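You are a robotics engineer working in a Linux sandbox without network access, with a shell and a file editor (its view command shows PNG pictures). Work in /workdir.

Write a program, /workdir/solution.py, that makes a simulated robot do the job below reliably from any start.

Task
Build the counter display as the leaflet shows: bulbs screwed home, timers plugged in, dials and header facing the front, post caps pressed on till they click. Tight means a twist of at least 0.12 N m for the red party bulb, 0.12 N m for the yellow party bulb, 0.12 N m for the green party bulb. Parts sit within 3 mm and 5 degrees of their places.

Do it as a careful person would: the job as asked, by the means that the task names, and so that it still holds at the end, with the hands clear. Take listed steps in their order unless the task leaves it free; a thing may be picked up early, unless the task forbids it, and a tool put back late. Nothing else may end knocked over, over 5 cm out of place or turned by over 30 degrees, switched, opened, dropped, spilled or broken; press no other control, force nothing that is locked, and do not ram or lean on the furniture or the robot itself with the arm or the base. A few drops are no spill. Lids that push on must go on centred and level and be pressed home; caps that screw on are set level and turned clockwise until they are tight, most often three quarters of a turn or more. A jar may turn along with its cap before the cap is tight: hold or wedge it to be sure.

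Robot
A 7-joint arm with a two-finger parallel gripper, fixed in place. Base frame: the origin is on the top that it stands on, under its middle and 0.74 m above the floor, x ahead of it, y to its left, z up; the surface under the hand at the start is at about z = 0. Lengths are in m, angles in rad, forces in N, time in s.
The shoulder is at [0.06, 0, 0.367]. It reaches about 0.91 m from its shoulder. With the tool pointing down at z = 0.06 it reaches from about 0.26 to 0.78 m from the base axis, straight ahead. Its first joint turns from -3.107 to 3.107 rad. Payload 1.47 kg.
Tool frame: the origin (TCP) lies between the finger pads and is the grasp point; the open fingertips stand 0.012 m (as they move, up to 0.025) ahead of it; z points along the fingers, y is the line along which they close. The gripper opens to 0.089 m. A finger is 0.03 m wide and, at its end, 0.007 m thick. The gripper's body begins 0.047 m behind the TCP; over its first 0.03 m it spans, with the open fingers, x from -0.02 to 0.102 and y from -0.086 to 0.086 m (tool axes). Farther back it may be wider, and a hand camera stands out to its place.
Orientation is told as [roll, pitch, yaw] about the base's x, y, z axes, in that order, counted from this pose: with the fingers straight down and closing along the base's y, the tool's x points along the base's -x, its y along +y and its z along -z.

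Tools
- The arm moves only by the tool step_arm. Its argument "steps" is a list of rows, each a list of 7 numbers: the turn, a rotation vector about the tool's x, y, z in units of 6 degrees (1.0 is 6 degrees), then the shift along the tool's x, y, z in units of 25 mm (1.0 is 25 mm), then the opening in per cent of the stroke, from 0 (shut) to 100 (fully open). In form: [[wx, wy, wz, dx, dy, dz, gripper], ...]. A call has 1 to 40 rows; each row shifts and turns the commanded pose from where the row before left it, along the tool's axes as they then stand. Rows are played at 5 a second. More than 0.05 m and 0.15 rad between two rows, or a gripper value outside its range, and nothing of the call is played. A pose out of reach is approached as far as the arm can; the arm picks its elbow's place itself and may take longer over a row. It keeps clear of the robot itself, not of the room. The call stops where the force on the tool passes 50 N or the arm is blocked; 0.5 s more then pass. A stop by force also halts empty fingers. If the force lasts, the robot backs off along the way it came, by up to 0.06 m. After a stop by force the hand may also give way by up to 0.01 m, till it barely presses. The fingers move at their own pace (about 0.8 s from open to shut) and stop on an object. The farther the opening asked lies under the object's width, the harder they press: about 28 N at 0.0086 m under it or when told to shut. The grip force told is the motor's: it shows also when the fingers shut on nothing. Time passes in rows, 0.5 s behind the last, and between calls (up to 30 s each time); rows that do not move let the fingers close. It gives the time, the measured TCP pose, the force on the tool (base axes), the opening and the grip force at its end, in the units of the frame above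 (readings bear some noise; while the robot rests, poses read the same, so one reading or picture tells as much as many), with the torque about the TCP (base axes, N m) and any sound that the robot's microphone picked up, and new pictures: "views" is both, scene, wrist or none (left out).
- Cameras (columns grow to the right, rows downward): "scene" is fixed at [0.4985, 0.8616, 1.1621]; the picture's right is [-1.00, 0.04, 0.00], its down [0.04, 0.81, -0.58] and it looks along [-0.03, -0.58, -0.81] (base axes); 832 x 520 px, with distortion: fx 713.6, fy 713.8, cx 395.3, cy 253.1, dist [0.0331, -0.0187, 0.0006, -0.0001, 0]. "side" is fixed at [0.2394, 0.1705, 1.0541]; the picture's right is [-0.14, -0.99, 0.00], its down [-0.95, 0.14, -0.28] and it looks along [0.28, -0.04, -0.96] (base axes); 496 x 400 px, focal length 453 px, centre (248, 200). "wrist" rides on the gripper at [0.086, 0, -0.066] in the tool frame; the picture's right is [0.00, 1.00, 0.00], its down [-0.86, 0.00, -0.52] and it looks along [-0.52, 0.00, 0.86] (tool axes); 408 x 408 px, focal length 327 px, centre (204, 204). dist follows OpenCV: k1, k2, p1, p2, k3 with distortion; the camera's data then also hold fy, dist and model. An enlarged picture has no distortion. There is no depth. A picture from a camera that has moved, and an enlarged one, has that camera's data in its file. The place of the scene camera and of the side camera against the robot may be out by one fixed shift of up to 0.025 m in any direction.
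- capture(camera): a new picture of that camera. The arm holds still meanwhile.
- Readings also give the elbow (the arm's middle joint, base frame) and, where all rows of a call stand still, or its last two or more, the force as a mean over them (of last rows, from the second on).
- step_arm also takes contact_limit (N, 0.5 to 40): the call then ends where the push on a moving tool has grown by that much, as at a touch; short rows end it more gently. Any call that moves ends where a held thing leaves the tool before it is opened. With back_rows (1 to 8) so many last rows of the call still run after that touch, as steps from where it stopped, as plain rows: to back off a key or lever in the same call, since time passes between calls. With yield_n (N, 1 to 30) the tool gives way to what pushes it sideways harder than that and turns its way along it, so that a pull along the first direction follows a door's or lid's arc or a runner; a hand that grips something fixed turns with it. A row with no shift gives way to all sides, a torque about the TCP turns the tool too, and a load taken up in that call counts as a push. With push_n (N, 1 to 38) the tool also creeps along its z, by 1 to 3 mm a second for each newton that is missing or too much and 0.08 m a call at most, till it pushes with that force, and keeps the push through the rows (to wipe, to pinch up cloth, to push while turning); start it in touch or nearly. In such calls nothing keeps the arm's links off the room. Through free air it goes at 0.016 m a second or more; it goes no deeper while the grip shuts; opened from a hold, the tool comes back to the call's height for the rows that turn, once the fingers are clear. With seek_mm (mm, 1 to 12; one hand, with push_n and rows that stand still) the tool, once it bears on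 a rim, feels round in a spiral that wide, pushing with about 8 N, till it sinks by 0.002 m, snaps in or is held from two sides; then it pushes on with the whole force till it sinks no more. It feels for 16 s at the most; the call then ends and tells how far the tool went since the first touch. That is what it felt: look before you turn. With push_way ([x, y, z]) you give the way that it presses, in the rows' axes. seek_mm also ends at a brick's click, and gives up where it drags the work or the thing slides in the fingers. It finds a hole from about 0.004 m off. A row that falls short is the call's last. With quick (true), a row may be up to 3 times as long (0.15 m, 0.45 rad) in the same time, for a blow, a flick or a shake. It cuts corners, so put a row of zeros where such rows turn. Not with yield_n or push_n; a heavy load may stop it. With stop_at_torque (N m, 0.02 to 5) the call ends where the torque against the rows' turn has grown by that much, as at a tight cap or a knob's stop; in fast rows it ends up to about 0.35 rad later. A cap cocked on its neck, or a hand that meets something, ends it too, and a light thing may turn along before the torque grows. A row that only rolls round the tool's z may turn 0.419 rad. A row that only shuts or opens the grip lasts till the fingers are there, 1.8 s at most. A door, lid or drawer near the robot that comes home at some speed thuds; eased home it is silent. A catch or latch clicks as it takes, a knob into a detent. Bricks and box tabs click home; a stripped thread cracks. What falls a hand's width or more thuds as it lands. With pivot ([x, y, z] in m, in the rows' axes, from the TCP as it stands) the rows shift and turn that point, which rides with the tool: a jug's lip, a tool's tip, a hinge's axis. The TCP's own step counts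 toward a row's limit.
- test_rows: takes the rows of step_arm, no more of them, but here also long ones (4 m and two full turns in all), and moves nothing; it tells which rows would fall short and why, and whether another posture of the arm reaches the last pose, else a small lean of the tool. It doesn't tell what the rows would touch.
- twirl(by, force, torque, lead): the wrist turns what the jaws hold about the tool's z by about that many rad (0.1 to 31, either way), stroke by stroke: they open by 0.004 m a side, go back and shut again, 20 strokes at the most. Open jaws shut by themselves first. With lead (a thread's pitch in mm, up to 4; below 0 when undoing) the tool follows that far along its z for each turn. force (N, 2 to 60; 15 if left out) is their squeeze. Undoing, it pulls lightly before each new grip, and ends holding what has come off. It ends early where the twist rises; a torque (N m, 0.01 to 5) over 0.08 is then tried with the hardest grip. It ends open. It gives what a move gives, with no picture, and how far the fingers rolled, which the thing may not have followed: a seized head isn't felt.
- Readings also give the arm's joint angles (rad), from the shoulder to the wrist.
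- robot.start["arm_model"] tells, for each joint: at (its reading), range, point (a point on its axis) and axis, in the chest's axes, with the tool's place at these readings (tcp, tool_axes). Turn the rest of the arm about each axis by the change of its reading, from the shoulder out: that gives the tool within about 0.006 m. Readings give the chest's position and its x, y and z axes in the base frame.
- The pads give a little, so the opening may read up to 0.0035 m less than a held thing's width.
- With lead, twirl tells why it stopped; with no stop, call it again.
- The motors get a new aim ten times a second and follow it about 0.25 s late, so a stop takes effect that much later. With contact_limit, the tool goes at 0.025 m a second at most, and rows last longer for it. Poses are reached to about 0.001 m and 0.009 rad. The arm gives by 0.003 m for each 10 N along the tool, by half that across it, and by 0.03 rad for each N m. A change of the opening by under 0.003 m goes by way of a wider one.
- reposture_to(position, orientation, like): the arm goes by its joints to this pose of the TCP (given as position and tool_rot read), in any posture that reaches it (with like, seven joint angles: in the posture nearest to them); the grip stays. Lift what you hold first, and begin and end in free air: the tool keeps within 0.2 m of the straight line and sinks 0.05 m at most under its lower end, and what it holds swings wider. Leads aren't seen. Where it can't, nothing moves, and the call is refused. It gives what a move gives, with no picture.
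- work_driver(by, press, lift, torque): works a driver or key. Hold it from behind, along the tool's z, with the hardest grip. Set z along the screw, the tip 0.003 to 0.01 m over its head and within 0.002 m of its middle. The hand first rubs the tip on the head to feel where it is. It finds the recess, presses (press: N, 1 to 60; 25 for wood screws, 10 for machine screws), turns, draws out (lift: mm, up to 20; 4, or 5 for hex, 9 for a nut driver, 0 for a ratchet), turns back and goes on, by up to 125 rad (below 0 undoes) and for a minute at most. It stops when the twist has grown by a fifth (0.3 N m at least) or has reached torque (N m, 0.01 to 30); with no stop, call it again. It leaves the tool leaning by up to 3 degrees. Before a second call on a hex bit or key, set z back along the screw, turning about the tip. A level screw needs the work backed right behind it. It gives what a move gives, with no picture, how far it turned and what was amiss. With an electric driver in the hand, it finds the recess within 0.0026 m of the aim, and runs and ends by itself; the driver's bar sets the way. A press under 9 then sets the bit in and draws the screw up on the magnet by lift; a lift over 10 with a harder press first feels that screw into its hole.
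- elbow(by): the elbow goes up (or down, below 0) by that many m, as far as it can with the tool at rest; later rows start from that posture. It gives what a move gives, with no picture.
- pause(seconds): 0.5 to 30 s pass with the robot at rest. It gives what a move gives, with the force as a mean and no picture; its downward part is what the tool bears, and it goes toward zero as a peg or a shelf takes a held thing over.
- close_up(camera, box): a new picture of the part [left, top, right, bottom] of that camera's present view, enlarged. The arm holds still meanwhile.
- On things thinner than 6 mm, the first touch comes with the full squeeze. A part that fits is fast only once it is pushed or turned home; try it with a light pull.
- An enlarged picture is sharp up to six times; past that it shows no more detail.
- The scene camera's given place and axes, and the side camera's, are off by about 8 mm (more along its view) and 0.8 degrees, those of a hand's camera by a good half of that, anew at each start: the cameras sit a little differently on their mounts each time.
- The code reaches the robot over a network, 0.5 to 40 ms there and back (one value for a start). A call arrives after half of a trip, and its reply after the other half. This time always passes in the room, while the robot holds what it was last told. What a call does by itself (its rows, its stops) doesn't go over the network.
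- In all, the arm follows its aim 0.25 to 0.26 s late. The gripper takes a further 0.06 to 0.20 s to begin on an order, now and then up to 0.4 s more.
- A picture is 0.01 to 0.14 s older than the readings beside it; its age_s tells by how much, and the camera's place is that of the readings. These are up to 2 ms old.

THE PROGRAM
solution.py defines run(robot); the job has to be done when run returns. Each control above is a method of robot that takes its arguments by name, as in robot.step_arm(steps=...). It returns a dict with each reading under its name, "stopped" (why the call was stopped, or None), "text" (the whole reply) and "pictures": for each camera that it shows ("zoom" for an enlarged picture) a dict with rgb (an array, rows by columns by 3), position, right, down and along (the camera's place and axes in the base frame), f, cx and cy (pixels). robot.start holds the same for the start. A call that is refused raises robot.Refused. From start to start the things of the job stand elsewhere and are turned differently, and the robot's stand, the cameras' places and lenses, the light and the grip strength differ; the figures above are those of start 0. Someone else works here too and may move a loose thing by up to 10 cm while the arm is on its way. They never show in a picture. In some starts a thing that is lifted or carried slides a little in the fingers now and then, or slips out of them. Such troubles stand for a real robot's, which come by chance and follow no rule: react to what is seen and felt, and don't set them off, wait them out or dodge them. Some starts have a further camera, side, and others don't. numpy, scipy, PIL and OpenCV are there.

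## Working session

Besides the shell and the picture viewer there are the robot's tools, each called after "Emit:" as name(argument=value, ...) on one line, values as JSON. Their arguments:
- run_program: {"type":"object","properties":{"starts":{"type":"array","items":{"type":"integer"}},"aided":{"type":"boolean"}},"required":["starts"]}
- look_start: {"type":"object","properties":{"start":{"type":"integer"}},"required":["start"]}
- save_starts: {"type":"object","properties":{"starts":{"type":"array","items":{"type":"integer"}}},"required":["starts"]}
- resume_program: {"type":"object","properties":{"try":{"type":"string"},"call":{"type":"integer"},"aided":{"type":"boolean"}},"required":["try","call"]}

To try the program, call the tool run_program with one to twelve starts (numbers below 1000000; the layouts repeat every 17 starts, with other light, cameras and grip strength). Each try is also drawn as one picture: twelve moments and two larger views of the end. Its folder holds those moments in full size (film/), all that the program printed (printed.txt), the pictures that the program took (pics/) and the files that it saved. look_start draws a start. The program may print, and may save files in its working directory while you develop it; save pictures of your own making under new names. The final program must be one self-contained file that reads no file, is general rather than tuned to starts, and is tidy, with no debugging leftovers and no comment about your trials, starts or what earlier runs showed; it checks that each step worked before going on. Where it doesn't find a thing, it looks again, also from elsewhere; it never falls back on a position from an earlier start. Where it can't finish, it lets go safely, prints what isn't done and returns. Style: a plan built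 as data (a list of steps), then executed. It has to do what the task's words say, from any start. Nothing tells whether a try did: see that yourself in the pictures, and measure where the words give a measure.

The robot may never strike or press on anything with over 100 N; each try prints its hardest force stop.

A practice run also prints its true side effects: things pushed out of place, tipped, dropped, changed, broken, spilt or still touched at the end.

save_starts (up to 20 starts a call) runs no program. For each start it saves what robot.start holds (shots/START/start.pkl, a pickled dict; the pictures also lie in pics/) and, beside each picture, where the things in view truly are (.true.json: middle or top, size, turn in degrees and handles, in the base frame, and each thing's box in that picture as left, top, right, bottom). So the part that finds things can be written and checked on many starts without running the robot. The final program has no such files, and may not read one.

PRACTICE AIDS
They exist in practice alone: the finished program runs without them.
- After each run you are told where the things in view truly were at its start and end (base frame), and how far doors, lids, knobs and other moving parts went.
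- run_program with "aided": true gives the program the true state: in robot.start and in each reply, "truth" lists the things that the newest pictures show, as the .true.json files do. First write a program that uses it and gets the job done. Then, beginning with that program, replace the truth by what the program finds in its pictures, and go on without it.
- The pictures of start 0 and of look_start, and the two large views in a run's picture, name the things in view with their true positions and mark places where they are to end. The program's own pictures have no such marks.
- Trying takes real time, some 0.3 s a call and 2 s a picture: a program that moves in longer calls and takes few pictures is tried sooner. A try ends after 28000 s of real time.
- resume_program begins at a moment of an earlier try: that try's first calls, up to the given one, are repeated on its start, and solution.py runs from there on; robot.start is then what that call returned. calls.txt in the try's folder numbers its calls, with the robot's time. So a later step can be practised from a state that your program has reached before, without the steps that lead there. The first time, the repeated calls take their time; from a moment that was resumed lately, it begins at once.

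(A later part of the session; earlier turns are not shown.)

```bash
cd /workdir && cat dev/src/80_build.py dev/src/90_main.py
```

```text
# ---------------------------------------------------------------- handling the parts

@dataclass
class Step:
    """Which kind of part goes where, and the methods that start it in its seat and bring it home.

    `mouth` is its pose in the kit frame as it enters its seat.
    """
    title: str
    kind: Kind
    mouth: np.ndarray
    start: str
    finish: str
    part: Part = None
    state: str = 'open'

    def goal(self, kit):
        return raised(kit @ self.mouth, -self.kind.sunk)


class Builder:
    HOVER, LIFT = 0.06, 0.04
    FROM_RACK = 8.0

    def __init__(self, robot, plan):
        self.plan = plan
        self.arm = Arm(robot)
        self.cell = Cell(self.arm)
        self.eyes = Eyes(self.cell)
        self.grip = self.taken_from = None

    def perform(self, step, tries=10):
        """Carries out a step, trying again when something goes wrong; True once it is seen to be done."""
        lost = False
        for _ in range(tries):
            try:
                if lost:
                    lost = False
                    self.eyes.retrace(step.part, (self.taken_from, raised(self.cell.kit @ step.mouth, -step.kind.fall)))
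                    step.state = 'started' if self.is_in_seat(step) else 'open'
                if step.state == 'open':
                    if not (self.cell.held and self.cell.held.kind is step.kind):
                        self.fetch(step)
                    getattr(self, step.start)(step)
                if step.state == 'started':
                    getattr(self, step.finish)(step)
                self.confirm(step)
                return True
            except Trouble as trouble:
                print(f'{step.title}: {trouble}')
                if isinstance(trouble, Lost):
                    self.release()
                    lost, step.part.seen = True, False
        if self.cell.held:
            self.set_down(self.taken_from)
        return False

    def is_in_seat(self, step):
        """Whether the part was seen standing in its seat, if not all the way down."""
        part, kind = step.part, step.kind
        goal = kind.nearest(step.goal(self.cell.kit), part.pose)
        x, y, z = apply(inv(goal), part.pose[:3, 3])
        return part.seen and np.hypot(x, y) < 0.004 and z < kind.sunk and apart(goal, part.pose)[1] < 20 * DEG

    def confirm(self, step):
        """Looks whether the part is home.  If not, it is due for another push, or for a new start."""
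        part, goal = step.part, step.goal(self.cell.kit)
        part.fitted = self.eyes.inspect(part, goal)
        if part.fitted and step.state != 'started':
            step.state = 'done'
            return
        if not part.seen:
            self.eyes.refind_plinth()
            self.eyes.search(part)
        worth_a_push = self.is_in_seat(step) and (step.state != 'pressed' or step.kind.clicks)
        step.state = 'started' if worth_a_push else 'open'
        raise Trouble('it does not sit in its place')

    def look_over(self):
        """Checks the whole display once more, and puts back what has left its seat.

        Nothing is taken out any more, since other parts may rest on it.
        """
        cell = self.cell
        cell.open_to(STROKE)
        views = [self.eyes.look_at(apply(cell.kit, 0.1 * Z), 0.4, azimuth(cell.kit[:, 0]) + side, 35 * DEG, margin=0.04)
                 for side in (-30 * DEG, -150 * DEG)]
        for step in [step for step in self.plan if not self.eyes.shows_home(step.part, step.goal(cell.kit), views)]:
            with contextlib.suppress(Trouble):
                self.confirm(step)
            if step.part.seen and norm(step.part.place - apply(step.goal(cell.kit), step.kind.anchor)) > 0.015:
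                self.perform(step)

    def stand_back(self):
        """Lays down what is still in the hand, and takes the hand away from the display."""
        if self.cell.held:
            self.set_down(self.taken_from)
        if self.cell.kit is not None:
            self.eyes.look_at(apply(self.cell.kit, 0.1 * Z), 0.4, margin=0.06)

    # ------------------------------------------------------------ picking up

    def rate_grips(self, part, grips, places, taking=False):
        """What each grip costs on each short way of the part (n, m, 4, 4), at whose start the hand comes or goes."""
        costs = np.zeros((len(grips), len(places)))
        openings = np.array([(grip.opening if taking else grip.width + 0.009, grip.width) for grip in grips])
        tools = np.array([grip.on(places) if taking else places @ grip.tool for grip in grips])
        for opening, width in np.unique(openings, axis=0):
            rows = (openings == (opening, width)).all(1)
            paths = tools[rows].reshape(-1, *places.shape[1:])
            paths = np.concatenate([paths[:, :1] @ pose(-self.HOVER * Z), paths], axis=1)
            balls = np.vstack([hand_balls(opening), finger_balls(width)])
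            costs[rows] = self.cell.rate(paths, balls, self.cell.blocks(part)).reshape(-1, len(places))
        leans = tilt_of(tools[:, :, 0] @ DOWN)
        return costs + 0.5 * leans + leans ** 2

    def seatings(self, step, part, grips):
        """The ways to seat a part (its pose at the mouth, its leading corner, its way out), and their costs."""
        kind, ways, extras = step.kind, [], []
        corners = sorted({corner for grip in grips for corner in grip.corners})
        for (turn, extra), corner in itertools.product([(turn, 0) for turn in kind.alike] + kind.makeshifts, corners):
            mouth = self.cell.kit @ step.mouth @ turn
            extras.append([extra if corner in grip.corners else np.inf for grip in grips])
            ways.append((mouth, corner, [raised(mouth, -kind.depth), mouth @ kind.entering(corner, 0, -0.005),
                                         mouth @ kind.entering(corner, 0, kind.outlook)]))
        return ways, self.rate_grips(part, grips, np.array([way[2] for way in ways])) + np.transpose(extras)

    def lifts(self, poses):
        return np.stack([poses, raised(poses, self.LIFT)], axis=1)

    def takings(self, part):
        """The ways to take a part up: the cost, its pose, and the grip."""
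        poses = part.kind.righted(part.pose) @ np.array(part.kind.alike)
        costs = self.rate_grips(part, part.kind.grips, self.lifts(poses), True)
        return [(row.min() + grip.cost, poses[row.argmin()], grip)
                for row, grip in zip(costs, part.kind.grips) if np.isfinite(row.min())]

    def direct_moves(self, step, part, takings):
        """Moves that lead straight to the seat: the cost, the part, its pose, the grip, and its pose at the end."""
        if not takings:
            return []
        ways, costs = self.seatings(step, part, [grip for *_, grip in takings])
        return [(cost + row.min(), part, T, grip, ways[row.argmin()][2][0])
                for (cost, T, grip), row in zip(takings, costs)]

    def stopovers(self, step, part, takings):
        """Moves that put the part down where it can be taken up for its seat, or else nearer to upright."""
        kind, moves = step.kind, []
        seatings, racks = self.seatings(step, part, kind.grips)[1].min(1), self.cell.free_racks(part)
        if len(racks):
            rackings = self.rate_grips(part, kind.grips, self.lifts(racks)).min(1)
            seatings = np.minimum(seatings, self.FROM_RACK + rackings)
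        seatings += [grip.cost for grip in kind.grips]
        for effort, rest, spots in self.resting_places(part):
            def handiest(offers, count):
                offers = [(cost + lean, T, grip, rest @ turn) for cost, T, grip in offers for turn in kind.alike
                          if (lean := tilt_of(rest @ turn @ grip.tool @ DOWN)) < 62 * DEG and np.isfinite(cost)]
                return sorted(offers, key=lambda offer: offer[0])[:count]

            layings, onward = handiest(takings, 180 // len(spots)), np.full(len(spots), effort)
            for cost, _, grip, lying in handiest(zip(seatings, seatings, kind.grips), 12 * bool(layings)):
                onward = np.minimum(onward, cost + self.rate_grips(part, [grip], self.lifts(spots @ lying), True)[0])
            for cost, T, grip, lying in layings:
                row = self.rate_grips(part, [grip], self.lifts(spots @ lying))[0] + onward
                moves.append((cost + row.min(), part, T, grip, spots[row.argmin()] @ lying))
        return moves

    def resting_places(self, part):
        """The ways to put a part down: what it may cost to go on from there, its pose at a spot, and the spots."""
        spots, racks = self.cell.free_spots(part), self.cell.free_racks(part)
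        return ([(20.0 + 6 * stage, rest, spots) for stage, rest in part.kind.rests if stage in part.kind.steady]
                + [(self.FROM_RACK, np.eye(4), racks)] * bool(len(racks)))

    def clearings(self, _, part, takings):
        """Moves that put a loose neighbour elsewhere, if it bars ways to take the part, alone or with others."""
        cell, parts, moves = self.cell, self.cell.parts, []
        near = [other for other in parts
                if other.seen and not other.fitted and 0 < norm((other.place - part.place)[:2]) < 0.15]

        def ways_without(others):
            cell.parts = [each for each in parts if each not in others]
            count, cell.parts = len(self.takings(part)), parts
            return count

        gains = [ways_without([other]) - len(takings) for other in near]
        if not any(gains):
            gains = [ways_without(near) - ways_without(set(near) - {other}) for other in near]
        for other, gain in zip(near, gains):
            steps = [step for step in self.plan if step.kind is other.kind and step.state != 'done']
            if gain > 0 and steps:
                moves += [(cost - 3 * np.log(gain), *move)
                          for cost, *move in self.stopovers(steps[0], other, self.takings(other))
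                          if apart(move[-1], other.pose)[0] > 0.05]
        return moves

    def choose(self, step):
        """The part to take next, the grip, and where to put it down if it is not to go straight to the step's seat."""
        parts = [part for part in self.cell.parts if part.kind is step.kind and not part.fitted]
        parts = [step.part] if step.part in parts else parts
        for part in parts:
            if not part.seen:
                self.eyes.search(part)
        takings = {part: self.takings(part) for part in parts if part.seen}
        for plan_moves in (self.direct_moves, self.stopovers, self.clearings):
            moves = [move for part, ways in takings.items() for move in plan_moves(step, part, ways)]
            for cost, part, T, grip, end in sorted(moves, key=lambda move: move[0])[:40]:
                if np.isfinite(cost) and self.arm.can_reach(grip.on(T)) and self.arm.can_reach(end @ grip.tool):
                    part.pose = T
                    return part, grip, None if plan_moves == self.direct_moves else end
        step.part = None
        for part in takings:
            self.eyes.review(part.place)
        raise Trouble('there is no way to take hold of it' if takings else 'it is nowhere to be seen')

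    def fetch(self, step):
        """Picks a part up in a grip that will do for its seat."""
        cell, eyes = self.cell, self.eyes
        if cell.held:
            self.set_down(self.taken_from)
        if isinstance(step.kind, Card):
            eyes.face(next(part for part in cell.parts if part.kind is step.kind))
        hidden = False
        for _ in range(8):
            part, grip, stopover = self.choose(step)
            planned = part.pose
            cell.open_to(grip.opening)
            cell.travel(grip.on(planned) @ pose(-self.HOVER * Z))
            view = eyes.view()
            if not (eyes.track(part, view) or hidden):
                eyes.search(part, view)
                hidden = part.seen and is_near(part.kind.nearest(part.pose, planned), planned, 0.005, 0.15)
            elif is_near(grip.on(planned), grip.on(part.kind.righted(part.pose)), 0.006, 0.12):
                step.part, part.seen, hidden = part, True, False
                self.take(part, grip)
                if stopover is None:
                    return
                self.set_down(stopover)
        raise Trouble('it does not keep still')

    def take(self, part, grip):
        part.pose = part.kind.righted(part.pose)
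        arm, target = self.arm, grip.on(part.pose)
        complaint = 'the hand met something on its way to the part'
        if arm.move(target @ pose(-0.05 * Z), target, pace=0.005, contact_limit=4):
            if carried(target[None], finger_balls(grip.width))[0, :, 2].min() < self.cell.level(part.place) + 0.006:
                arm.move(raised(target, -0.007), pace=0.001, contact_limit=2)
                arm.glide(raised(arm.tool, tip_reach(grip.width) - tip_reach(grip.opening) + 0.0003))
                target[2, 3] = arm.tool[2, 3]
            hold = pose(apply(inv(arm.tool), target[:3, 3]) * (1, 0, 1)) @ inv(grip.tool)
            arm.set_opening(0.0)
            complaint = 'the fingers did not close on the part'
            if 0.55 * grip.width < arm.gap < grip.width + 0.003:
                self.grip, self.taken_from, arm.width = grip, part.pose @ spin(X, grip.tip), grip.width
                self.cell.carry(part, hold)
                if arm.move(raised(arm.tool, self.LIFT), pace=0.005, contact_limit=14):
                    return
                complaint = 'the part is stuck'
                self.release()
            arm.set_opening(grip.opening)
        self.cell.misses.append((target, 3))
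        arm.glide(target @ pose(-self.HOVER * Z), pace=0.01)
        self.eyes.review(part.place)
        raise Trouble(complaint)

    # ------------------------------------------------------------ putting down

    def put(self, *poses, **options):
        """Moves the held part through poses; True if nothing stopped it."""
        return self.arm.move(*(T @ inv(self.cell.hold) for T in poses), **options)

    def sunk(self, mouth):
        return mouth[2, 3] - (self.arm.tool @ self.cell.hold)[2, 3]

    def release(self):
        """Notes that the hand is empty."""
        self.cell.held.pose, self.arm.width = self.arm.tool @ self.cell.hold, 0.0
        self.cell.carry(None, None)

    def let_go(self):
        self.release()
        self.arm.set_opening(self.grip.width + 0.009)
        self.withdraw()

    def withdraw(self):
        arm = self.arm
        goal = arm.tool @ pose(-0.055 * Z)
        arm.glide(goal, pace=0.015)
        if apart(arm.tool, goal)[0] > 0.004:
            arm.glide(goal, pace=0.015)

    def feel(self):
        """Lets the held part, which bears on the rim of a hole, feel round for the way in."""
        arm = self.arm
        arm.play(arm.still(2), push_n=6, seek_mm=4, push_way=(-arm.tool[2, :3]).tolist())

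    def check_hold(self, view):
        """Measures how the part lies in the hand; a card between the pads shows the camera too little for that."""
        if not self.grip.is_flat:
            self.eyes.check_hold(view, self.grip.rolls)

    def present_grip(self):
        return replace(self.grip, tool=inv(self.cell.hold))

    def set_down(self, wish):
        """Lowers the held part till it touches, and lets go: as wished if the hand can, or else where there is room."""
        part, kind = self.cell.held, self.cell.held.kind
        options = [(0, wish)] + [(effort, spot @ rest @ turn) for effort, rest, spots in self.resting_places(part)
                                 for spot in spots for turn in kind.alike]
        extras, places = map(np.array, zip(*options))
        T = places[np.argmin(self.rate_grips(part, [self.present_grip()], self.lifts(places))[0] + extras)]
        self.cell.travel(raised(T, self.LIFT) @ inv(self.cell.hold))
        self.check_hold(self.eyes.view())
        if self.put(raised(T, 0.015), pace=0.005, contact_limit=4):
            self.put(raised(T, -0.01), pace=0.002, contact_limit=3)
        if self.sunk(T) < -0.004 and tilt_of(T) < 0.3 and not self.grip.is_flat:
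            self.feel()
        self.let_go()
        part.pose = raised(part.pose, T[2, 3] - part.pose[2, 3])

    # ------------------------------------------------------------ starting a part in its seat

    def line_up(self, step):
        """Brings the held part over its seat and looks at both; gives its pose at the mouth and the leading corner."""
        cell, eyes = self.cell, self.eyes
        for _ in range(4):
            hold, kit = cell.hold, cell.kit
            ways, costs = self.seatings(step, cell.held, [self.present_grip()])
            if not np.isfinite(costs.min()):
                break
            mouth, corner, way = ways[costs.argmin()]
            cell.travel(way[-1] @ inv(hold))
            view = eyes.view()
            self.check_hold(view)
            if not eyes.check_plinth(view):
                eyes.refind_plinth()
            elif is_near(hold, cell.hold, 0.008, 0.06):
                return cell.kit @ inv(kit) @ mouth, corner
        self.set_down(self.taken_from)
        raise Trouble('it lies badly in the hand')

    def push_in(self, step, mouth):
        """Pushes the part down as far as it goes with the force that suits it."""
        arm, kind = self.arm, step.kind
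        if kind.depth - self.sunk(mouth) > 0.015:
            arm.move(raised(arm.tool, self.sunk(mouth) - kind.depth + 0.005), pace=0.005, contact_limit=kind.push)
        for _ in range(3):
            arm.move(raised(arm.tool, self.sunk(mouth) - kind.depth - 0.012), pace=0.002, contact_limit=kind.push)
            if self.sunk(mouth) > kind.depth - (0.008 if kind.clicks else 0.002):
                break

    def back_out(self, mouth):
        """Lifts the part off a seat that it does not enter, and notes that the hand fared badly there."""
        self.cell.misses.append((raised(mouth, -self.cell.held.kind.depth) @ self.grip.tool, 1))
        self.arm.glide(raised(self.arm.tool, max(self.sunk(mouth), 0) + 0.03), pace=0.008)

    def lower_in(self, step):
        """Lowers the held part into the mouth of its seat, feeling for it if need be, and pushes it in."""
        arm, kind = self.arm, step.kind
        arm.clicked = False
        for aside in (0, 0.0007, -0.0007):
            mouth = self.line_up(step)[0] @ pose(aside * Y)
            if self.put(raised(mouth, 0.007), pace=0.005, contact_limit=kind.touch + 2):
                for _ in range(2):
                    if self.sunk(mouth) < -0.003:
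                        self.put(raised(mouth, -kind.probe), pace=0.0015, contact_limit=kind.touch)
            if self.sunk(mouth) < kind.bite:
                self.feel()
            if self.sunk(mouth) > kind.bite:
                self.push_in(step, mouth)
            if kind.bite < self.sunk(mouth) < kind.depth + 0.009 or (kind.clicks and arm.clicked):
                step.state = 'home' if (arm.clicked if kind.clicks else kind.depth == kind.sunk) else 'started'
                return self.let_go()
            self.back_out(mouth)
        self.set_down(self.taken_from)
        raise Trouble('it does not find its seat')

    def ease_in(self, step):
        """Lowers the header level into both grooves.

        A corner that catches would turn it in the fingers, so it goes in short steps, and aside if it starts to twist.
        """
        arm, kind = self.arm, step.kind
        mouth, idle, top, twists = self.line_up(step)[0], arm.torque, 0.024, 0

        def twist():
            return (arm.torque - idle) @ mouth[:3, 1]

        for x, y in ((0, 0), (1, 0), (0, 1), (0, -1), (2, 0), (1, 1), (1, -1), (-1, 0), (3, 0)):
            aim = mouth @ pose((x * np.copysign(0.003, twists), y * 0.0025, 0))
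            if all(self.put(raised(aim, height), contact_limit=kind.touch) and abs(twist()) < 0.12
                   for height in np.arange(top, -kind.probe, -0.002)):
                self.push_in(step, mouth)
                break
            twists += twist()
            arm.glide(raised(arm.tool, 0.007))
            top = -self.sunk(mouth)
        if self.sunk(mouth) > kind.bite:
            step.state = 'home'
            return self.let_go()
        self.back_out(mouth)
        self.set_down(self.taken_from)
        raise Trouble('it does not find its grooves')

    def hook_in(self, step):
        """Hooks one lower corner of a ticket into its slot, brings it up to the slot's end, levels it and lowers it."""
        arm, kind = self.arm, step.kind
        if 0 in self.grip.corners:
            return self.lower_in(step)
        mouth, corner = self.line_up(step)

        def hang(inset, height, slope=1.0, **options):
            return self.put(pose(aside * mouth[:3, 1]) @ mouth @ kind.entering(corner, inset, height, slope), **options)

        def corner_place():
            x, _, z = apply(inv(mouth) @ arm.tool @ self.cell.hold, corner * kind.HALF * X)
            return kind.HALF - corner * x, z

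        def is_at_end(stops):
            """The farther a stop is from where the slot should end, the more often it has to recur."""
            repeats = sum(abs(stop - stops[-1]) < 0.0005 + kind.SLACK / 4 for stop in stops)
            return repeats > np.searchsorted((0.0008, 0.0015 + kind.SLACK), abs(stops[-1]))

        height, clear, stops = -kind.HOOK, 0.008, []
        for aside in (0, 0.001, -0.001, 0):
            if hang(0.004, clear, pace=0.005, contact_limit=5) and hang(0.004, height, pace=0.0015, contact_limit=3.5):
                break
            clear = corner_place()[1] + 0.006
        else:
            # A corner that is stopped wherever it is tried has met the slot's bottom: the ticket hangs that much lower.
            slide = corner_place()[1] + kind.depth
            if slide < 0.02:
                self.cell.carry(self.cell.held, inv(arm.tool) @ raised(arm.tool @ self.cell.hold, -slide))
            height = corner_place()[1] + 0.004
            hang(0.004, height)
        for force in np.arange(1.6, 3.7, 0.4):
            if hang(-0.007 - 2 * kind.SLACK, height, pace=0.0007, contact_limit=force):
                break
            stops.append(corner_place()[0] + kind.SLACK)
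            if is_at_end(stops):
                hang(stops[-1], height, 0, turn=kind.SLOPE / 10, contact_limit=4)
                hang(stops[-1], 0.003 - kind.depth, 0, pace=0.002, contact_limit=4)
                if self.sunk(mouth) > 0.002:
                    self.push_in(step, mouth)
                if self.sunk(mouth) > kind.bite:
                    step.state = 'home'
                    return self.let_go()
                break
        self.back_out(mouth)
        self.set_down(self.taken_from)
        raise Trouble('it does not find its slot')

    # ------------------------------------------------------------ bringing a part home

    def press_home(self, step):
        """Presses on the middle of the part's top with the tips of the shut fingers."""
        arm, cell, kind = self.arm, self.cell, step.kind
        cell.open_to(0.0)
        top = apply(step.goal(np.eye(4)), kind.top)
        leans = [spin(axis, lean) for axis in (X, Y) for lean in both_ways(0, 12, 24, 36)]
        tools = np.array([cell.kit @ hand_pose(top, side) @ lean @ pose(-tip_reach(0) * Z)
                          for side in (0, np.pi) for lean in leans])
        costs = cell.rate(np.stack([raised(tools, 0.04), tools], axis=1), hand_balls(0), cell.blocks(step.part), -0.002)
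        tool = tools[np.argmin(costs + 3 * tilt_of(tools @ DOWN))]
        above = raised(tool, 0.025 + step.part.pose[2, 3] - step.goal(cell.kit)[2, 3])
        cell.travel(above)
        arm.move(raised(tool, -0.01), pace=0.003, contact_limit=4)
        arm.move(raised(tool, -0.02), pace=0.001, contact_limit=kind.press - 6)
        step.state, step.part.pose = 'pressed', step.goal(cell.kit)
        arm.glide(raised(above, 0.02), pace=0.015)
        cell.open_to(0.06)

    def screw_home(self, step):
        """Turns a bulb clockwise, stroke by stroke, till it is tight; the camera keeps away from the robot."""
        arm, cell, kind = self.arm, self.cell, step.kind
        swing, wide, firm, twist = 1.5, 2 * kind.RADIUS + 0.012, 2 * kind.RADIUS - 0.0045, 0.2
        globe = apply(raised(step.goal(cell.kit), 0.006), kind.anchor)
        tool = hand_pose(globe, azimuth(globe - arm.chain.shoulder) + swing)
        cell.open_to(wide)
        cell.travel(raised(tool, self.HOVER))
        arm.picture()
        if not arm.move(tool, pace=0.005, contact_limit=4):
            self.withdraw()
            return
        for _ in range(9):
            arm.opening = firm
            nudge_in = [[0, 0, 0, 0, 0, 0.0007 / 0.025, arm.per_cent()]]
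            tight = not arm.play(arm.still() + nudge_in + arm.roll(2 * swing, 0.2), stop_at_torque=twist)
            tight = tight and not arm.play(arm.roll(0.5, 0.04), stop_at_torque=twist)
            arm.set_opening(wide)
            if tight:
                step.state, step.part.pose = 'home', step.goal(cell.kit)
                return self.withdraw()
            back = wrap(azimuth(tool[:, 0]) - azimuth(arm.tool[:, 0]) - swing) + swing
            arm.play(arm.roll(-back, 0.4))
            arm.glide(tool)
        self.withdraw()


# ---------------------------------------------------------------- the job

BULBS = {'red': Bulb(RED), 'yellow': Bulb(YELLOW), 'green': Bulb(GREEN)}
TICKETS = {'red': Ticket(RED), 'yellow': Ticket(YELLOW), 'green': Ticket(GREEN)}
TIMER, POST, HEADER, CAP = Timer(), Post(), Header(BLUE), Cap(ORANGE)
SIDES = ('left', 'right')
POST_TOP = PLINTH_TOP + Post.LENGTH

# The places that the kit board has for its parts; they only tell where to look first.
HOMES = ([(BULBS[colour], pose((0.245, y, BOARD_TOP))) for colour, y in zip(BULBS, (0.16, -0.02, 0.07))]
         + [(TIMER, pose((0.36, y, BOARD_TOP + 0.003))) for y in (0.015, 0.145)]
         + [(TICKETS[colour], pose(foot)) for colour, foot in zip(TICKETS, TICKET_RACKS)]
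         + [(POST, pose((-0.325, y, BOARD_TOP))) for y in (0.03, 0.13)]
         + [(HEADER, pose((-0.395, 0.09, BOARD_TOP), np.pi / 2 * Z))]
         + [(CAP, pose((x, -0.045, BOARD_TOP))) for x in (-0.31, -0.24)])


def make_plan():
    """The leaflet's steps in their order."""
    return ([Step(f'screw in the {colour} bulb', BULBS[colour], pose(top), 'lower_in', 'screw_home')
             for colour, top in zip(BULBS, LAMPS)]
            + [Step(f'plug in the {side} timer', TIMER, pose(top), 'lower_in', 'press_home')
               for side, top in zip(SIDES, OUTLETS)]
            + [Step(f'slot in the {colour} ticket', TICKETS[colour], pose(top), 'hook_in', 'press_home')
               for colour, top in zip(TICKETS, SLOTS)]
            + [Step(f'stand up the {side} post', POST, pose(top) @ turn, 'lower_in', 'press_home')
               for side, top, turn in zip(SIDES, SLEEVES, turns(2))]
            + [Step('slide in the header', HEADER, pose((0, SLEEVES[0][1], POST_TOP)), 'ease_in', 'press_home')]
            + [Step(f'press on the {side} cap', CAP, pose((*top[:2], POST_TOP)), 'lower_in', 'press_home')
               for side, top in zip(SIDES, SLEEVES)])


def build(builder):
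    """Goes through the plan.  Among parts of one sort, one that gives trouble gets another turn after the others."""
    builder.eyes.survey(HOMES)
    for _, steps in itertools.groupby(builder.plan, lambda step: type(step.kind)):
        troubled = [step for step in list(steps) if not builder.perform(step)]
        if not all(builder.perform(step) for step in troubled):
            return
    builder.look_over()


def run(robot):
    builder = Builder(robot, make_plan())
    for stage in (build, Builder.stand_back):
        try:
            stage(builder)
        except (Trouble, robot.Refused) as trouble:
            print(f'Stopped: {trouble}')
    left = [step.title for step in builder.plan if step.state != 'done']
    print('Not done: ' + '; '.join(left) if left else 'The display is built.')
```

```bash
cd /workdir && cat dev/src/50_parts.py
```

```text
# ---------------------------------------------------------------- the parts

@dataclass(frozen=True)
class Colour:
    """A hue with its tolerance, in degrees, and a mix of channels that sets it off from grey and from wood."""
    hue: float
    leeway: float
    mix: tuple

    def paint(self, rgb):
        hue, saturation, value = np.moveaxis(cv2.cvtColor(rgb, cv2.COLOR_RGB2HSV), -1, 0)
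        miss = np.abs((hue - self.hue + 180) % 360 - 180)
        return ramp(miss, self.leeway, self.leeway / 2) * ramp(saturation, 0.3, 0.5) * ramp(value, 12, 25)


RED, ORANGE = Colour(357, 14, (1, -1.4, 0.4)), Colour(18, 11, (1, -1.4, 0.4))
YELLOW, GREEN = Colour(48, 12, (-0.3, 1, -0.7)), Colour(138, 40, (-1.3, 1.5, -0.2))
BLUE = Colour(205, 16, (-1, 0, 1))


def fringe(sight):
    """How much smaller a patch of colour shows from afar."""
    return 0.0036 * max(norm(sight) - 0.15, 0)


@dataclass
class Grip:
    """The tool's pose in the part's frame, the width between the pads, and the opening to come with.

    tip: the angle by which the closing fingers tip the part over its x axis.
    rolls: how far the part may roll from one pad towards the other.
    corners: the lower corners, left or right, with which the part may go into its seat first; 0 is level.
    """
    tool: np.ndarray
    width: float
    opening: float
    cost: float
    tip: float = 0.0
    rolls: tuple = (0,)
    corners: tuple = (0,)

    @property
    def is_flat(self):
        return self.width < 0.01

    def on(self, T):
        return T @ spin(X, self.tip) @ self.tool


def turns(count):
    return [spin(Z, 2 * np.pi * i / count) for i in range(count)]


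def nearest(T, choices, other):
    """A pose, with that one of some turns which leaves it least turned against another pose."""
    return min((T @ turn for turn in choices), key=lambda turned: apart(turned, other)[1])


def both_ways(*degrees):
    return np.unique(np.outer((-DEG, DEG), degrees))


FACES = both_ways(90)


def pinches(at, sides, width, opening, leans, depths, cost=0.0, axes=np.eye(4), **details):
    """Grips with the camera to one of the `sides` and the fingertips one of the `depths` past a point."""
    return [Grip(pose(at) @ axes @ hand_pose((0, 0, 0), side, lean) @ pose((depth - tip_reach(width)) * Z),
                 width, opening, cost + 0.5 * rank, **details)
            for side in sides for lean in leans for rank, depth in enumerate(depths)]


def nips(at, sides, width, slopes, cost, face):
    """Grips on the edges of a thin part, from either face, that a lower corner of the fingertips barely passes.

    `face` has its z square to the part; the slopes are those of the hand over that face, in degrees.
    """
    grips = []
    for flip, side, slope, (rank, depth) in itertools.product((0, np.pi), sides, slopes, enumerate((0.006, 0.0012))):
        lean = (90 - slope) * DEG
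        corner = (0.015 * np.sign(-lean), 0, tip_reach(width))
        tool = pose(at) @ face @ spin(Y, flip) @ hand_pose(-depth * Z, side, lean) @ pose(np.negative(corner))
        grips.append(Grip(tool, width, width + 0.008, cost + rank))
    return grips


def globe_pinches(at, tilts, rolls):
    """Grips from above, all round, on the globe of a bulb that lies at one of these tilts, in degrees."""
    return sum((pinches(at, np.arange(12) * 30 * DEG, 0.045, 0.056, both_ways(0, 18, 33), (0.012, 0.007), 3,
                        spin(X, -tilt * DEG), rolls=rolls) for tilt in tilts), [])


class Kind:
    """What the parts of one kind share.  Each has its origin in the middle of its foot.

    anchor: the middle of its bulk.
    blocks, balls: the part as an obstacle and as a load.
    alike: the turns that leave it the same; twins: those that leave it looking the same.
    lookalike: the turns that leave only its silhouette the same.
    doubts: the turns that are tried at each look, since one picture tells them apart.
    misfits: the turns, right or wrong, that are looked for in its seat.
    tumbles: the turns, in degrees, that bring it into its ways of lying, grouped by how far these are from upright.
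    steady: the groups of tumbles in which it may be laid down; racks: where it may be stood up on the board.
    blur: how coarsely its place is searched for.
    play: how far it may rise, tilt about its own x and y, and turn, where it stands.
    wobble: how far it may tilt and turn in its seat if it is not home.
    sway: how far it may swing between the pads.
    makeshifts: other turns in which it goes into its seat, with their costs.
    outlook: how far above its seat the hand stops to look.
    probe, touch: how far it goes into its seat at first, and with at most what force; bite: from where on it is in.
    depth, push: how far the hand takes it in, and with what force; sunk: how far it is in when it is home.
    sights: the sides, in its own frame, from which it is looked at in its seat, one choice of them after another.
    top, press: where and how hard the fingertips press it home.
    """
    alike = twins = lookalike = doubts = misfits = turns(1)
    steady, racks, makeshifts = (), [], []
    blur = 0.008
    wobble, sway = (0.04, 0.04, 0.03), 24 * DEG
    outlook, probe, bite = 0.025, 0.007, 0.004
    touch, push, press = 4, 5, 12
    sights = (np.arange(24) * 15 * DEG, FACES + 0.7, FACES - 0.7)
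    clicks = False

    def __init__(self, colour=None):
        self.colour = colour
        self.rests = [(stage, self.resting(turn)) for stage, group in enumerate(self.tumbles) for turn in group]

    @property
    def sunk(self):
        return self.depth

    @property
    def fall(self):
        """How far it goes into its seat by its own weight."""
        return 0.002 if self.clicks else self.depth

    def resting(self, turn):
        """Its pose, turned like this, on a level surface and with its anchor over the origin."""
        T = pose(turn=np.multiply(turn, DEG)) @ pose(-self.anchor)
        return raised(T, top_of(moved(DOWN @ T, self.blocks)))

    def bedded(self, T, level, leeway=1):
        """The way of resting on the level that T comes near to, or else T."""
        anchor = apply(T, self.anchor)
        rests = [rest @ turn for _, rest in self.rests for turn in self.alike]
        rest = min(rests, key=lambda rest: tilt_of(T @ inv(rest)))
        height, twist = level + apply(rest, self.anchor)[2], T @ inv(rest)
        if tilt_of(twist) < 0.14 * leeway and abs(anchor[2] - height) < 0.006 * leeway:
            return pose((*anchor[:2], level), azimuth(twist[:, 0]) * Z) @ rest
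        return T

    def nearest(self, T, other):
        """Of the poses in which the part is the same as at T, the one that is least turned against the other pose."""
        return nearest(T, self.alike, other)

    def faces_right(self, view, T):
        return True

    def righted(self, T):
        """The pose to which the closing fingers bring it."""
        return T

    def entering(self, corner, inset, height):
        """Its pose as it comes to its seat, in the frame of the seat's mouth."""
        return pose(height * Z)


class Card(Kind):
    """A flat part, which the hand camera sees edge on when it is held."""
    tumbles = [[(0, 0, 0)], [(90, 0, 0), (-90, 0, 0)]]

    def righted(self, T):
        """In its holder it may lean by 3 degrees either way, and it jams there if it is tipped any farther."""
        return pose(T[:3, 3], azimuth(T[:, 0]) * Z) if tilt_of(T) < 0.1 else T


class Bulb(Kind):
    anchor, RADIUS, SEAM, SLIGHT = 0.0563 * Z, 0.0222, 0.0426, both_ways(0, 4, 8, 12)
    blocks = [block(anchor, (0, 0, 0), RADIUS), block((0, 0, 0.02), (0, 0, 0.013), 0.007)]
    balls = np.array([(*anchor, RADIUS), (0, 0, 0.007, 0.007), (0, 0, 0.024, 0.01)])
    alike = turns(12)
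    tumbles = [[(0, 0, 0)], [(73, 0, 0)]]
    play, wobble = (1e-4, 0.04, 0.04, 1e-6), (0.003, 0.003, 1e-6)
    depth, sunk = 0.0115, 0.0202
    steady = (1,)
    grips = (pinches(anchor, [0], 0.045, 0.060, np.arange(-45, 16, 15) * DEG, (0.020, 0.014, 0.009), rolls=SLIGHT)
             + globe_pinches(anchor, (73, 95, 117), SLIGHT))

    def outline(self, eye):
        globe = ball_outline(self.anchor, self.RADIUS - fringe(eye - self.anchor), eye, self.colour.mix, 48)
        seam = near_side(ring(self.SEAM * Z, 0.018, self.colour.mix, 30), eye)
        ends = near_side(np.vstack([ring(0.0224 * Z, 0.008, BRIGHT, 24),
                                    ring(0.0035 * Z, 0.0065, BRIGHT, 24, either=1)]), eye)
        seam[:, 6:9] = ends[:, 6:9] = -Z
        stem = np.vstack([cone_outline((0.004, 0.0069), (0.0195, 0.0069), eye, BRIGHT, 8, either=1),
                          cone_outline((0.023, 0.0083), (0.029, 0.0102), eye, BRIGHT, 4, either=1),
                          cone_outline((0.029, 0.0102), (self.SEAM, 0.018), eye, BRIGHT, 4, either=1), ends])
        aside = norm(np.cross(unit(stem[:, :3] - eye), self.anchor - eye), axis=1)
        return np.vstack([globe[globe[:, 2] > self.SEAM],
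                          seam[(seam[:, :3] - self.anchor) @ unit(eye - self.anchor) > 0.006],
                          stem[(aside > self.RADIUS + 0.001) | (eye[2] < self.anchor[2])]])


class Timer(Kind):
    anchor, top, DIAL, FACE = 0.035 * Z, 0.0555 * Z, np.array((0, -0.018, 0.0555)), 0.0512
    HALF = np.array((0.0259, 0.0439, 0.0163))
    blocks = [block(anchor, HALF - 0.005, 0.005), block(DIAL - 0.004 * Z, (0.018, 0.018, 0), 0.004),
              block(0.011 * Z, (0.0095, 0, 0.0085), 0.0025)]
    balls = np.array(grid((-0.009, 0.009), (-0.027, -0.009, 0.009, 0.027), (0.037,), 0.018)
                     + grid((-0.0095, 0.0095), (0,), (0.003, 0.011), 0.003))
    tumbles = [[(0, 0, 0), (23, 0, 0), (-23, 0, 0)], [(90, 0, 0), (-90, 0, 0)], [(0, 49, 0), (0, -49, 0)],
               [(0, 90, 0), (0, -90, 0), (180, 0, 0)]]
    lookalike = turns(1) + [pose(0.035 * Z, np.pi * axis) @ pose(-0.035 * Z) for axis in (X, Y, Z)]
    doubts = misfits = turns(2)
    play = (0.003, 0.2, 0.2, 0.2)
    blur = 0.018
    depth, touch, push, press = 0.019, 10, 20, 38
    clicks, steady = True, (0, 1, 3)
    grips = (sum((pinches((0, y, 0.035), both_ways(90), 0.052, 0.066, np.arange(-180, 180, 15) * DEG, (0.011, 0.005, 0),
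                          20 * abs(y)) for y in (0, -0.012, 0.012, -0.024, 0.024)), [])
             + sum((pinches((0, y, 0.035), both_ways(90), 0.056, 0.072, both_ways(0, 15, 35), (0.016, 0.011),
                            12 * abs(roll), spin(Y, roll), rolls=both_ways(0, 12, 24))
                    for roll in both_ways(12, 24, 42, 60, 120, 138, 162)
                    for y in ((0,) if abs(roll) < 0.5 else (-0.026, 0.026))), [])
             + pinches((0, 0.024, 0.035), (0, np.pi), 0.0326, 0.050, both_ways(0, 15, 30, 45, 60, 75, 90),
                       (0.004, -0.002), axes=spin(X, -np.pi / 2))
             + pinches((0, -0.018, 0.0372), (0, np.pi), 0.0368, 0.054, both_ways(0, 20, 40, 60, 80), (0.004, -0.002), 2,
                       spin(X, np.pi / 2)))

    def outline(self, eye):
        rim = ring(self.DIAL, 0.022, -BRIGHT, 40)
        details = [skyline(rim, eye) if eye[2] > self.DIAL[2] else near_side(rim, eye)]
        if eye[2] > self.DIAL[2]:
            details += [near_side(ring((*self.DIAL[:2], self.FACE), 0.022, -BRIGHT, 40), eye)]
            details += [ring((x, 0.023, self.FACE), 0.0025, -BRIGHT, 8) for x in (-0.0096, 0.0096)]
        details += [placed(pose(at), cone_outline((0.002, 0.0023), (0.018, 0.0023), eye - at, BRIGHT, 5, either=1))
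                    for at in (-0.0095 * X, 0.0095 * X)]
        details = np.vstack(details)
        return np.vstack([box_outline(self.anchor, self.HALF, eye, BRIGHT, 0.007, 0.006, either=1),
                          details[~screened(eye, details[:, :3], [block(self.anchor, self.HALF - 0.001)])]])


class Ticket(Card):
    """Pinched flat, it goes into its slot with one lower corner first.

    HALF: half its length; SLOPE: how it is tilted at first; HOOK: how far its corner then reaches into the slot.
    SLACK: how far past its place it goes before the slot's end is felt.
    """
    HALF, SLOPE, HOOK, SLACK = 0.025, 14 * DEG, 0.004, 0.0007
    anchor, top = 0.018 * Z, 0.036 * Z
    blocks = [block(anchor, (HALF, 0.0015, 0.018))]
    balls = np.array(grid(np.linspace(-0.022, 0.022, 7), (0,), (0.003, 0.018, 0.033), 0.003))
    twins, lookalike = turns(2), turns(1) + [pose(top, np.pi * Y)]
    steady, makeshifts = (1,), [(twins[1], 8)] + [(spin(X, lean), 3) for lean in both_ways(3)]
    racks = [pose(foot) @ turn for foot, turn in itertools.product(TICKET_RACKS, twins)]
    blur = 0.014
    play, wobble = (1e-4, 0.04, 1e-4, 0.04), (0.08, 0.08, 0.01)
    outlook, bite, depth = 0.09, 0.003, 0.0092
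    sights = (FACES + 0.8, FACES - 0.8, FACES)
    grips = (pinches(0.027 * Z, (0, np.pi), 0.003, 0.014, both_ways(0, 12, 24, 32), (0.010, 0.006, 0.003),
                     corners=(-1, 1))
             + pinches(0.027 * Z, both_ways(90), 0.050, 0.060, both_ways(0, 9, 14, 17, 25), (0.010, 0.006, 0.003), 2)
             + nips(0.021 * Z, both_ways(90), 0.050, (25, 30, 37, 45, 60, 75, 90), 4, spin(X, np.pi / 2))
             + sum((nips((x, 0, 0.018), (0, np.pi), 0.036, (70, 90, 110), 5 + 60 * abs(x), spin(X, np.pi / 2))
                    for x in (0, -0.015, 0.015, -0.029, 0.029)), [])
             + sum((nips(z * Z, both_ways(90), 0.050, (90,), 7, spin(X, np.pi / 2))
                    for z in (-0.004, 0.008, 0.04)), []))

    def entering(self, corner, inset, height, slope=1.0):
        tip = corner * self.HALF * X
        return pose(tip + (-corner * inset, 0, height), corner * slope * self.SLOPE * Y) @ pose(-tip)

    def outline(self, eye):
        shape = box_outline(self.anchor, (0.0247, 0.0015, 0.0178), eye, self.colour.mix, 0.003)
        facing = unit(eye - self.anchor)[1]
        if abs(facing) < 0.25:
            return shape
        field = frame((0, 0, 0), 0.02005, 0.0078, np.negative(self.colour.mix), 8, 0.2)
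        return np.vstack([shape[(shape[:, 1] * facing > 0) | (abs(facing) < 0.8)],
                          placed(pose((0, 0.0015 * np.sign(facing), 0.0174), np.pi / 2 * X), field)])

    def faces_right(self, view, T):
        """Whether the lettering is above the price field.  Only a ticket that lies down can be the wrong way up."""
        bands = [apply(T, np.array(grid((-0.001, 0.001), (0,), (z - 0.001, z, z + 0.001), 0))[:, None, :3]
                       + np.linspace(-0.009, 0.009, 19)[:, None] * X) for z in (0.0305, 0.0045)]
        upper, lower = (np.abs(np.diff(view.colours(view.project(band))[..., 2])).mean() for band in bands)
        return tilt_of(T) < 0.3 or abs(unit(view.pose[:3, 3] - T[:3, 3]) @ T[:3, 1]) < 0.4 or upper > lower


class Post(Kind):
    LENGTH = 0.177
    anchor, top = LENGTH / 2 * Z, LENGTH * Z
    blocks = [block(anchor, (0.008, 0.008, LENGTH / 2))]
    balls = np.array(grid((0,), (0,), np.linspace(0.009, LENGTH - 0.009, 12), 0.01))
    lookalike, misfits = [*turns(4), *pose(top, np.pi * Y) @ turns(4)], turns(4)
    tumbles = [[(0, 0, 0)], [(90, 0, 0), (-90, 0, 0), (0, 90, 0), (0, -90, 0)]]
    steady, makeshifts = (0, 1), [(turn, 8) for turn in lookalike[1:4]]
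    blur = 0.025
    play, wobble = (1e-4, 0.006, 0.006, 0.03), (0.003, 0.003, 0.03)
    probe, bite, depth = 0.018, 0.01, 0.035
    sights = (both_ways(0, 25, 50), np.array([2.1]), np.array([-2.1]))
    grips = (pinches(top - 0.015 * Z, QUARTERS, 0.016, 0.036, both_ways(0, 12, 24), (0.022,))
             + pinches(top - 0.03 * Z, QUARTERS, 0.016, 0.036, both_ways(35, 45, 60), (0, -0.003, -0.006, -0.009), 1)
             + sum((pinches((0.0885 + z) * Z, QUARTERS, 0.016, 0.028, both_ways(65, 90, 115), (0.005, 0.001),
                            1 + 30 * abs(z)) for z in np.linspace(-0.08, 0.08, 7)), []))

    def outline(self, eye):
        top = self.top
        shape = [box_outline(self.anchor, (0.008, 0.008, self.LENGTH / 2), eye, BRIGHT, 0.006, either=1),
                 line(top - 0.008 * (X + Y), top - 0.008 * (X - Y), -X, BRIGHT, 6, either=1),
                 line(top - 0.004 * Y, top + 0.004 * Y, X, BRIGHT, 6)]
        for side in (-Y, Y):
            shape += [line(top + 0.008 * (side - X), top + 0.008 * (side + X), side, BRIGHT, 6, either=1),
                      line(top + 0.005 * side, top + 0.005 * side + 0.008 * X, -side, BRIGHT, 4, 0.2)]
            if eye[0] > 0.02:
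                lip = 0.008 * X + 0.002 * side
                shape.append(line(lip + 0.038 * Z, lip + 0.173 * Z, side, -BRIGHT, 14, 0.01))
        seams = np.vstack([frame(z * Z, 0.008, 0.008, BRIGHT, 7, 0.12) for z in (0, 0.035)])
        seams = seams[seams[:, 6:9] @ unit(eye - 0.035 * Z) > 0.2]
        shape.append(edges(seams[:, :3], seams[:, 3:6], -Z, BRIGHT, 1))
        return np.vstack(shape)


class Header(Card):
    HALF, HEIGHT = 0.119, 0.130
    anchor, top = HEIGHT / 2 * Z, HEIGHT * Z
    blocks = [block(anchor, (HALF, 0.0015, HEIGHT / 2))]
    balls = np.array(grid(np.linspace(-0.114, 0.114, 13), (0,), np.linspace(0.005, 0.125, 6), 0.005))
    lookalike = misfits = turns(2)
    doubts = [spin(X, lean * DEG) @ turn for turn in turns(2) for lean in (0, -3, 3)]
    blur = 0.04
    play, wobble = (1e-4, 0.03, 1e-4, 0.02), (0.003, 0.08, 0.01)
    outlook, probe, bite, depth, push = 0.035, 0.015, 0.09, 0.142, 8
    sights = (FACES, FACES + 0.7, FACES - 0.7)
    grips = sum((pinches((x, 0, 0.122), (0, np.pi), 0.003, 0.040, both_ways(0, 15, 30, 42), (0.0245,),
                         20 * abs(x) + cost, tip=tip)
                 for x in (0, -0.02, 0.02, -0.04, 0.04)
                 for degrees, cost in ((0, 0), (1.3, 0.4), (2.4, 1.1), (3, 4)) for tip in both_ways(degrees)), [])

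    def outline(self, eye):
        printed = eye[1] < -0.02
        sides = box_outline(self.anchor, (self.HALF, 0.0015, self.HEIGHT / 2), eye,
                            self.colour.mix if printed else BRIGHT, 0.008, either=not printed)
        top = [line((-self.HALF, y, self.HEIGHT), (self.HALF, y, self.HEIGHT), np.sign(y) * Y, BRIGHT, 20, 0.02, 1)
               for y in (-0.0015, 0.0015)]
        return np.vstack([sides[sides[:, 2] < self.HEIGHT - 0.001], *top])

    def faces_right(self, view, T):
        """Whether the face in view is blue just where the printed one should be."""
        side = apply(inv(T), view.pose[:3, 3])[1]
        spots = apply(T, self.balls[self.balls[:, 2] > 0.04, :3])
        spots = spots[view.sees(spots)]
        if abs(side) < 0.04 or len(spots) < 10:
            return True
        return (view.look_up(self.colour.paint(view.rgb), spots).mean() > 0.25) == (side < 0)


class Cap(Kind):
    anchor, top = 0.009 * Z, 0.018 * Z
    blocks = [block(anchor, (0.0115, 0.0115, 0.009))]
    balls = np.array(grid((-0.004, 0.004), (-0.004, 0.004), (0.009,), 0.009))
    alike = turns(4)
    lookalike = doubts = turns(1) + [pose(top, np.pi * Y)]
    tumbles = [[(0, 0, 0)], [(90, 0, 0)], [(180, 0, 0)]]
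    play, wobble = (1e-4, 1e-4, 1e-4, 0.2), (0.008, 0.008, 0.03)
    sway = 1 * DEG
    depth, touch, push, press = 0.009, 6, 12, 20
    clicks, steady = True, (0, 1, 2)
    grips = sum((pinches(0.009 * Z, [0], 0.023, opening, np.arange(-165, 166, 15) * DEG, (0.005, 0.001, -0.003, -0.007),
                         cost, tip=tip * DEG)
                 for opening, tip, cost in ((0.040, 0, 0), (0.031, 0, 1), (0.034, -7, 4), (0.034, 7, 4))), [])

    def outline(self, eye):
        if norm(eye - self.anchor) < 0.138:
            skirt = box_outline(0.0045 * Z, (0.0113, 0.0113, 0.0043), eye, self.colour.mix, 0.0025)
            head = box_outline(0.0135 * Z, (0.0109, 0.0109, 0.0045), eye, BRIGHT, 0.0025, 0.0012, either=1)
            shape = np.vstack([skirt[skirt[:, 2] < 0.0085], head[(head[:, 2] > 0.011) | (eye[2] > 0.02)]])
        else:
            half = np.subtract((0.0113, 0.0113, 0.0092), fringe(eye - self.anchor))
            shape = box_outline(self.anchor, half, eye, self.colour.mix, 0.0025, 0.0012)
        if unit(eye - self.anchor)[2] > -0.6 or norm(eye - self.anchor) > 0.26:
            return shape
        inside = np.vstack([frame(z * Z, 0.0083, 0.0083, BRIGHT, 6) for z in (0.003, 0.009)])
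        inside[:, 12] = 1
        for z, opening in ((0, 0.0100), (0.003, 0.0084)):
            passing = inside[:, :2] + (eye[:2] - inside[:, :2]) * (inside[:, 2:3] - z) / (inside[:, 2:3] - eye[2])
            inside = inside[np.abs(passing).max(1) < opening]
        return np.vstack([shape, inside])


@dataclass(eq=False)
class Part:
    """A part, where it was last believed to be in the base frame, and whether it is known to be there."""
    kind: Kind
    pose: np.ndarray
    seen: bool = True
    fitted: bool = False

    @property
    def place(self):
        return apply(self.pose, self.kind.anchor)
```

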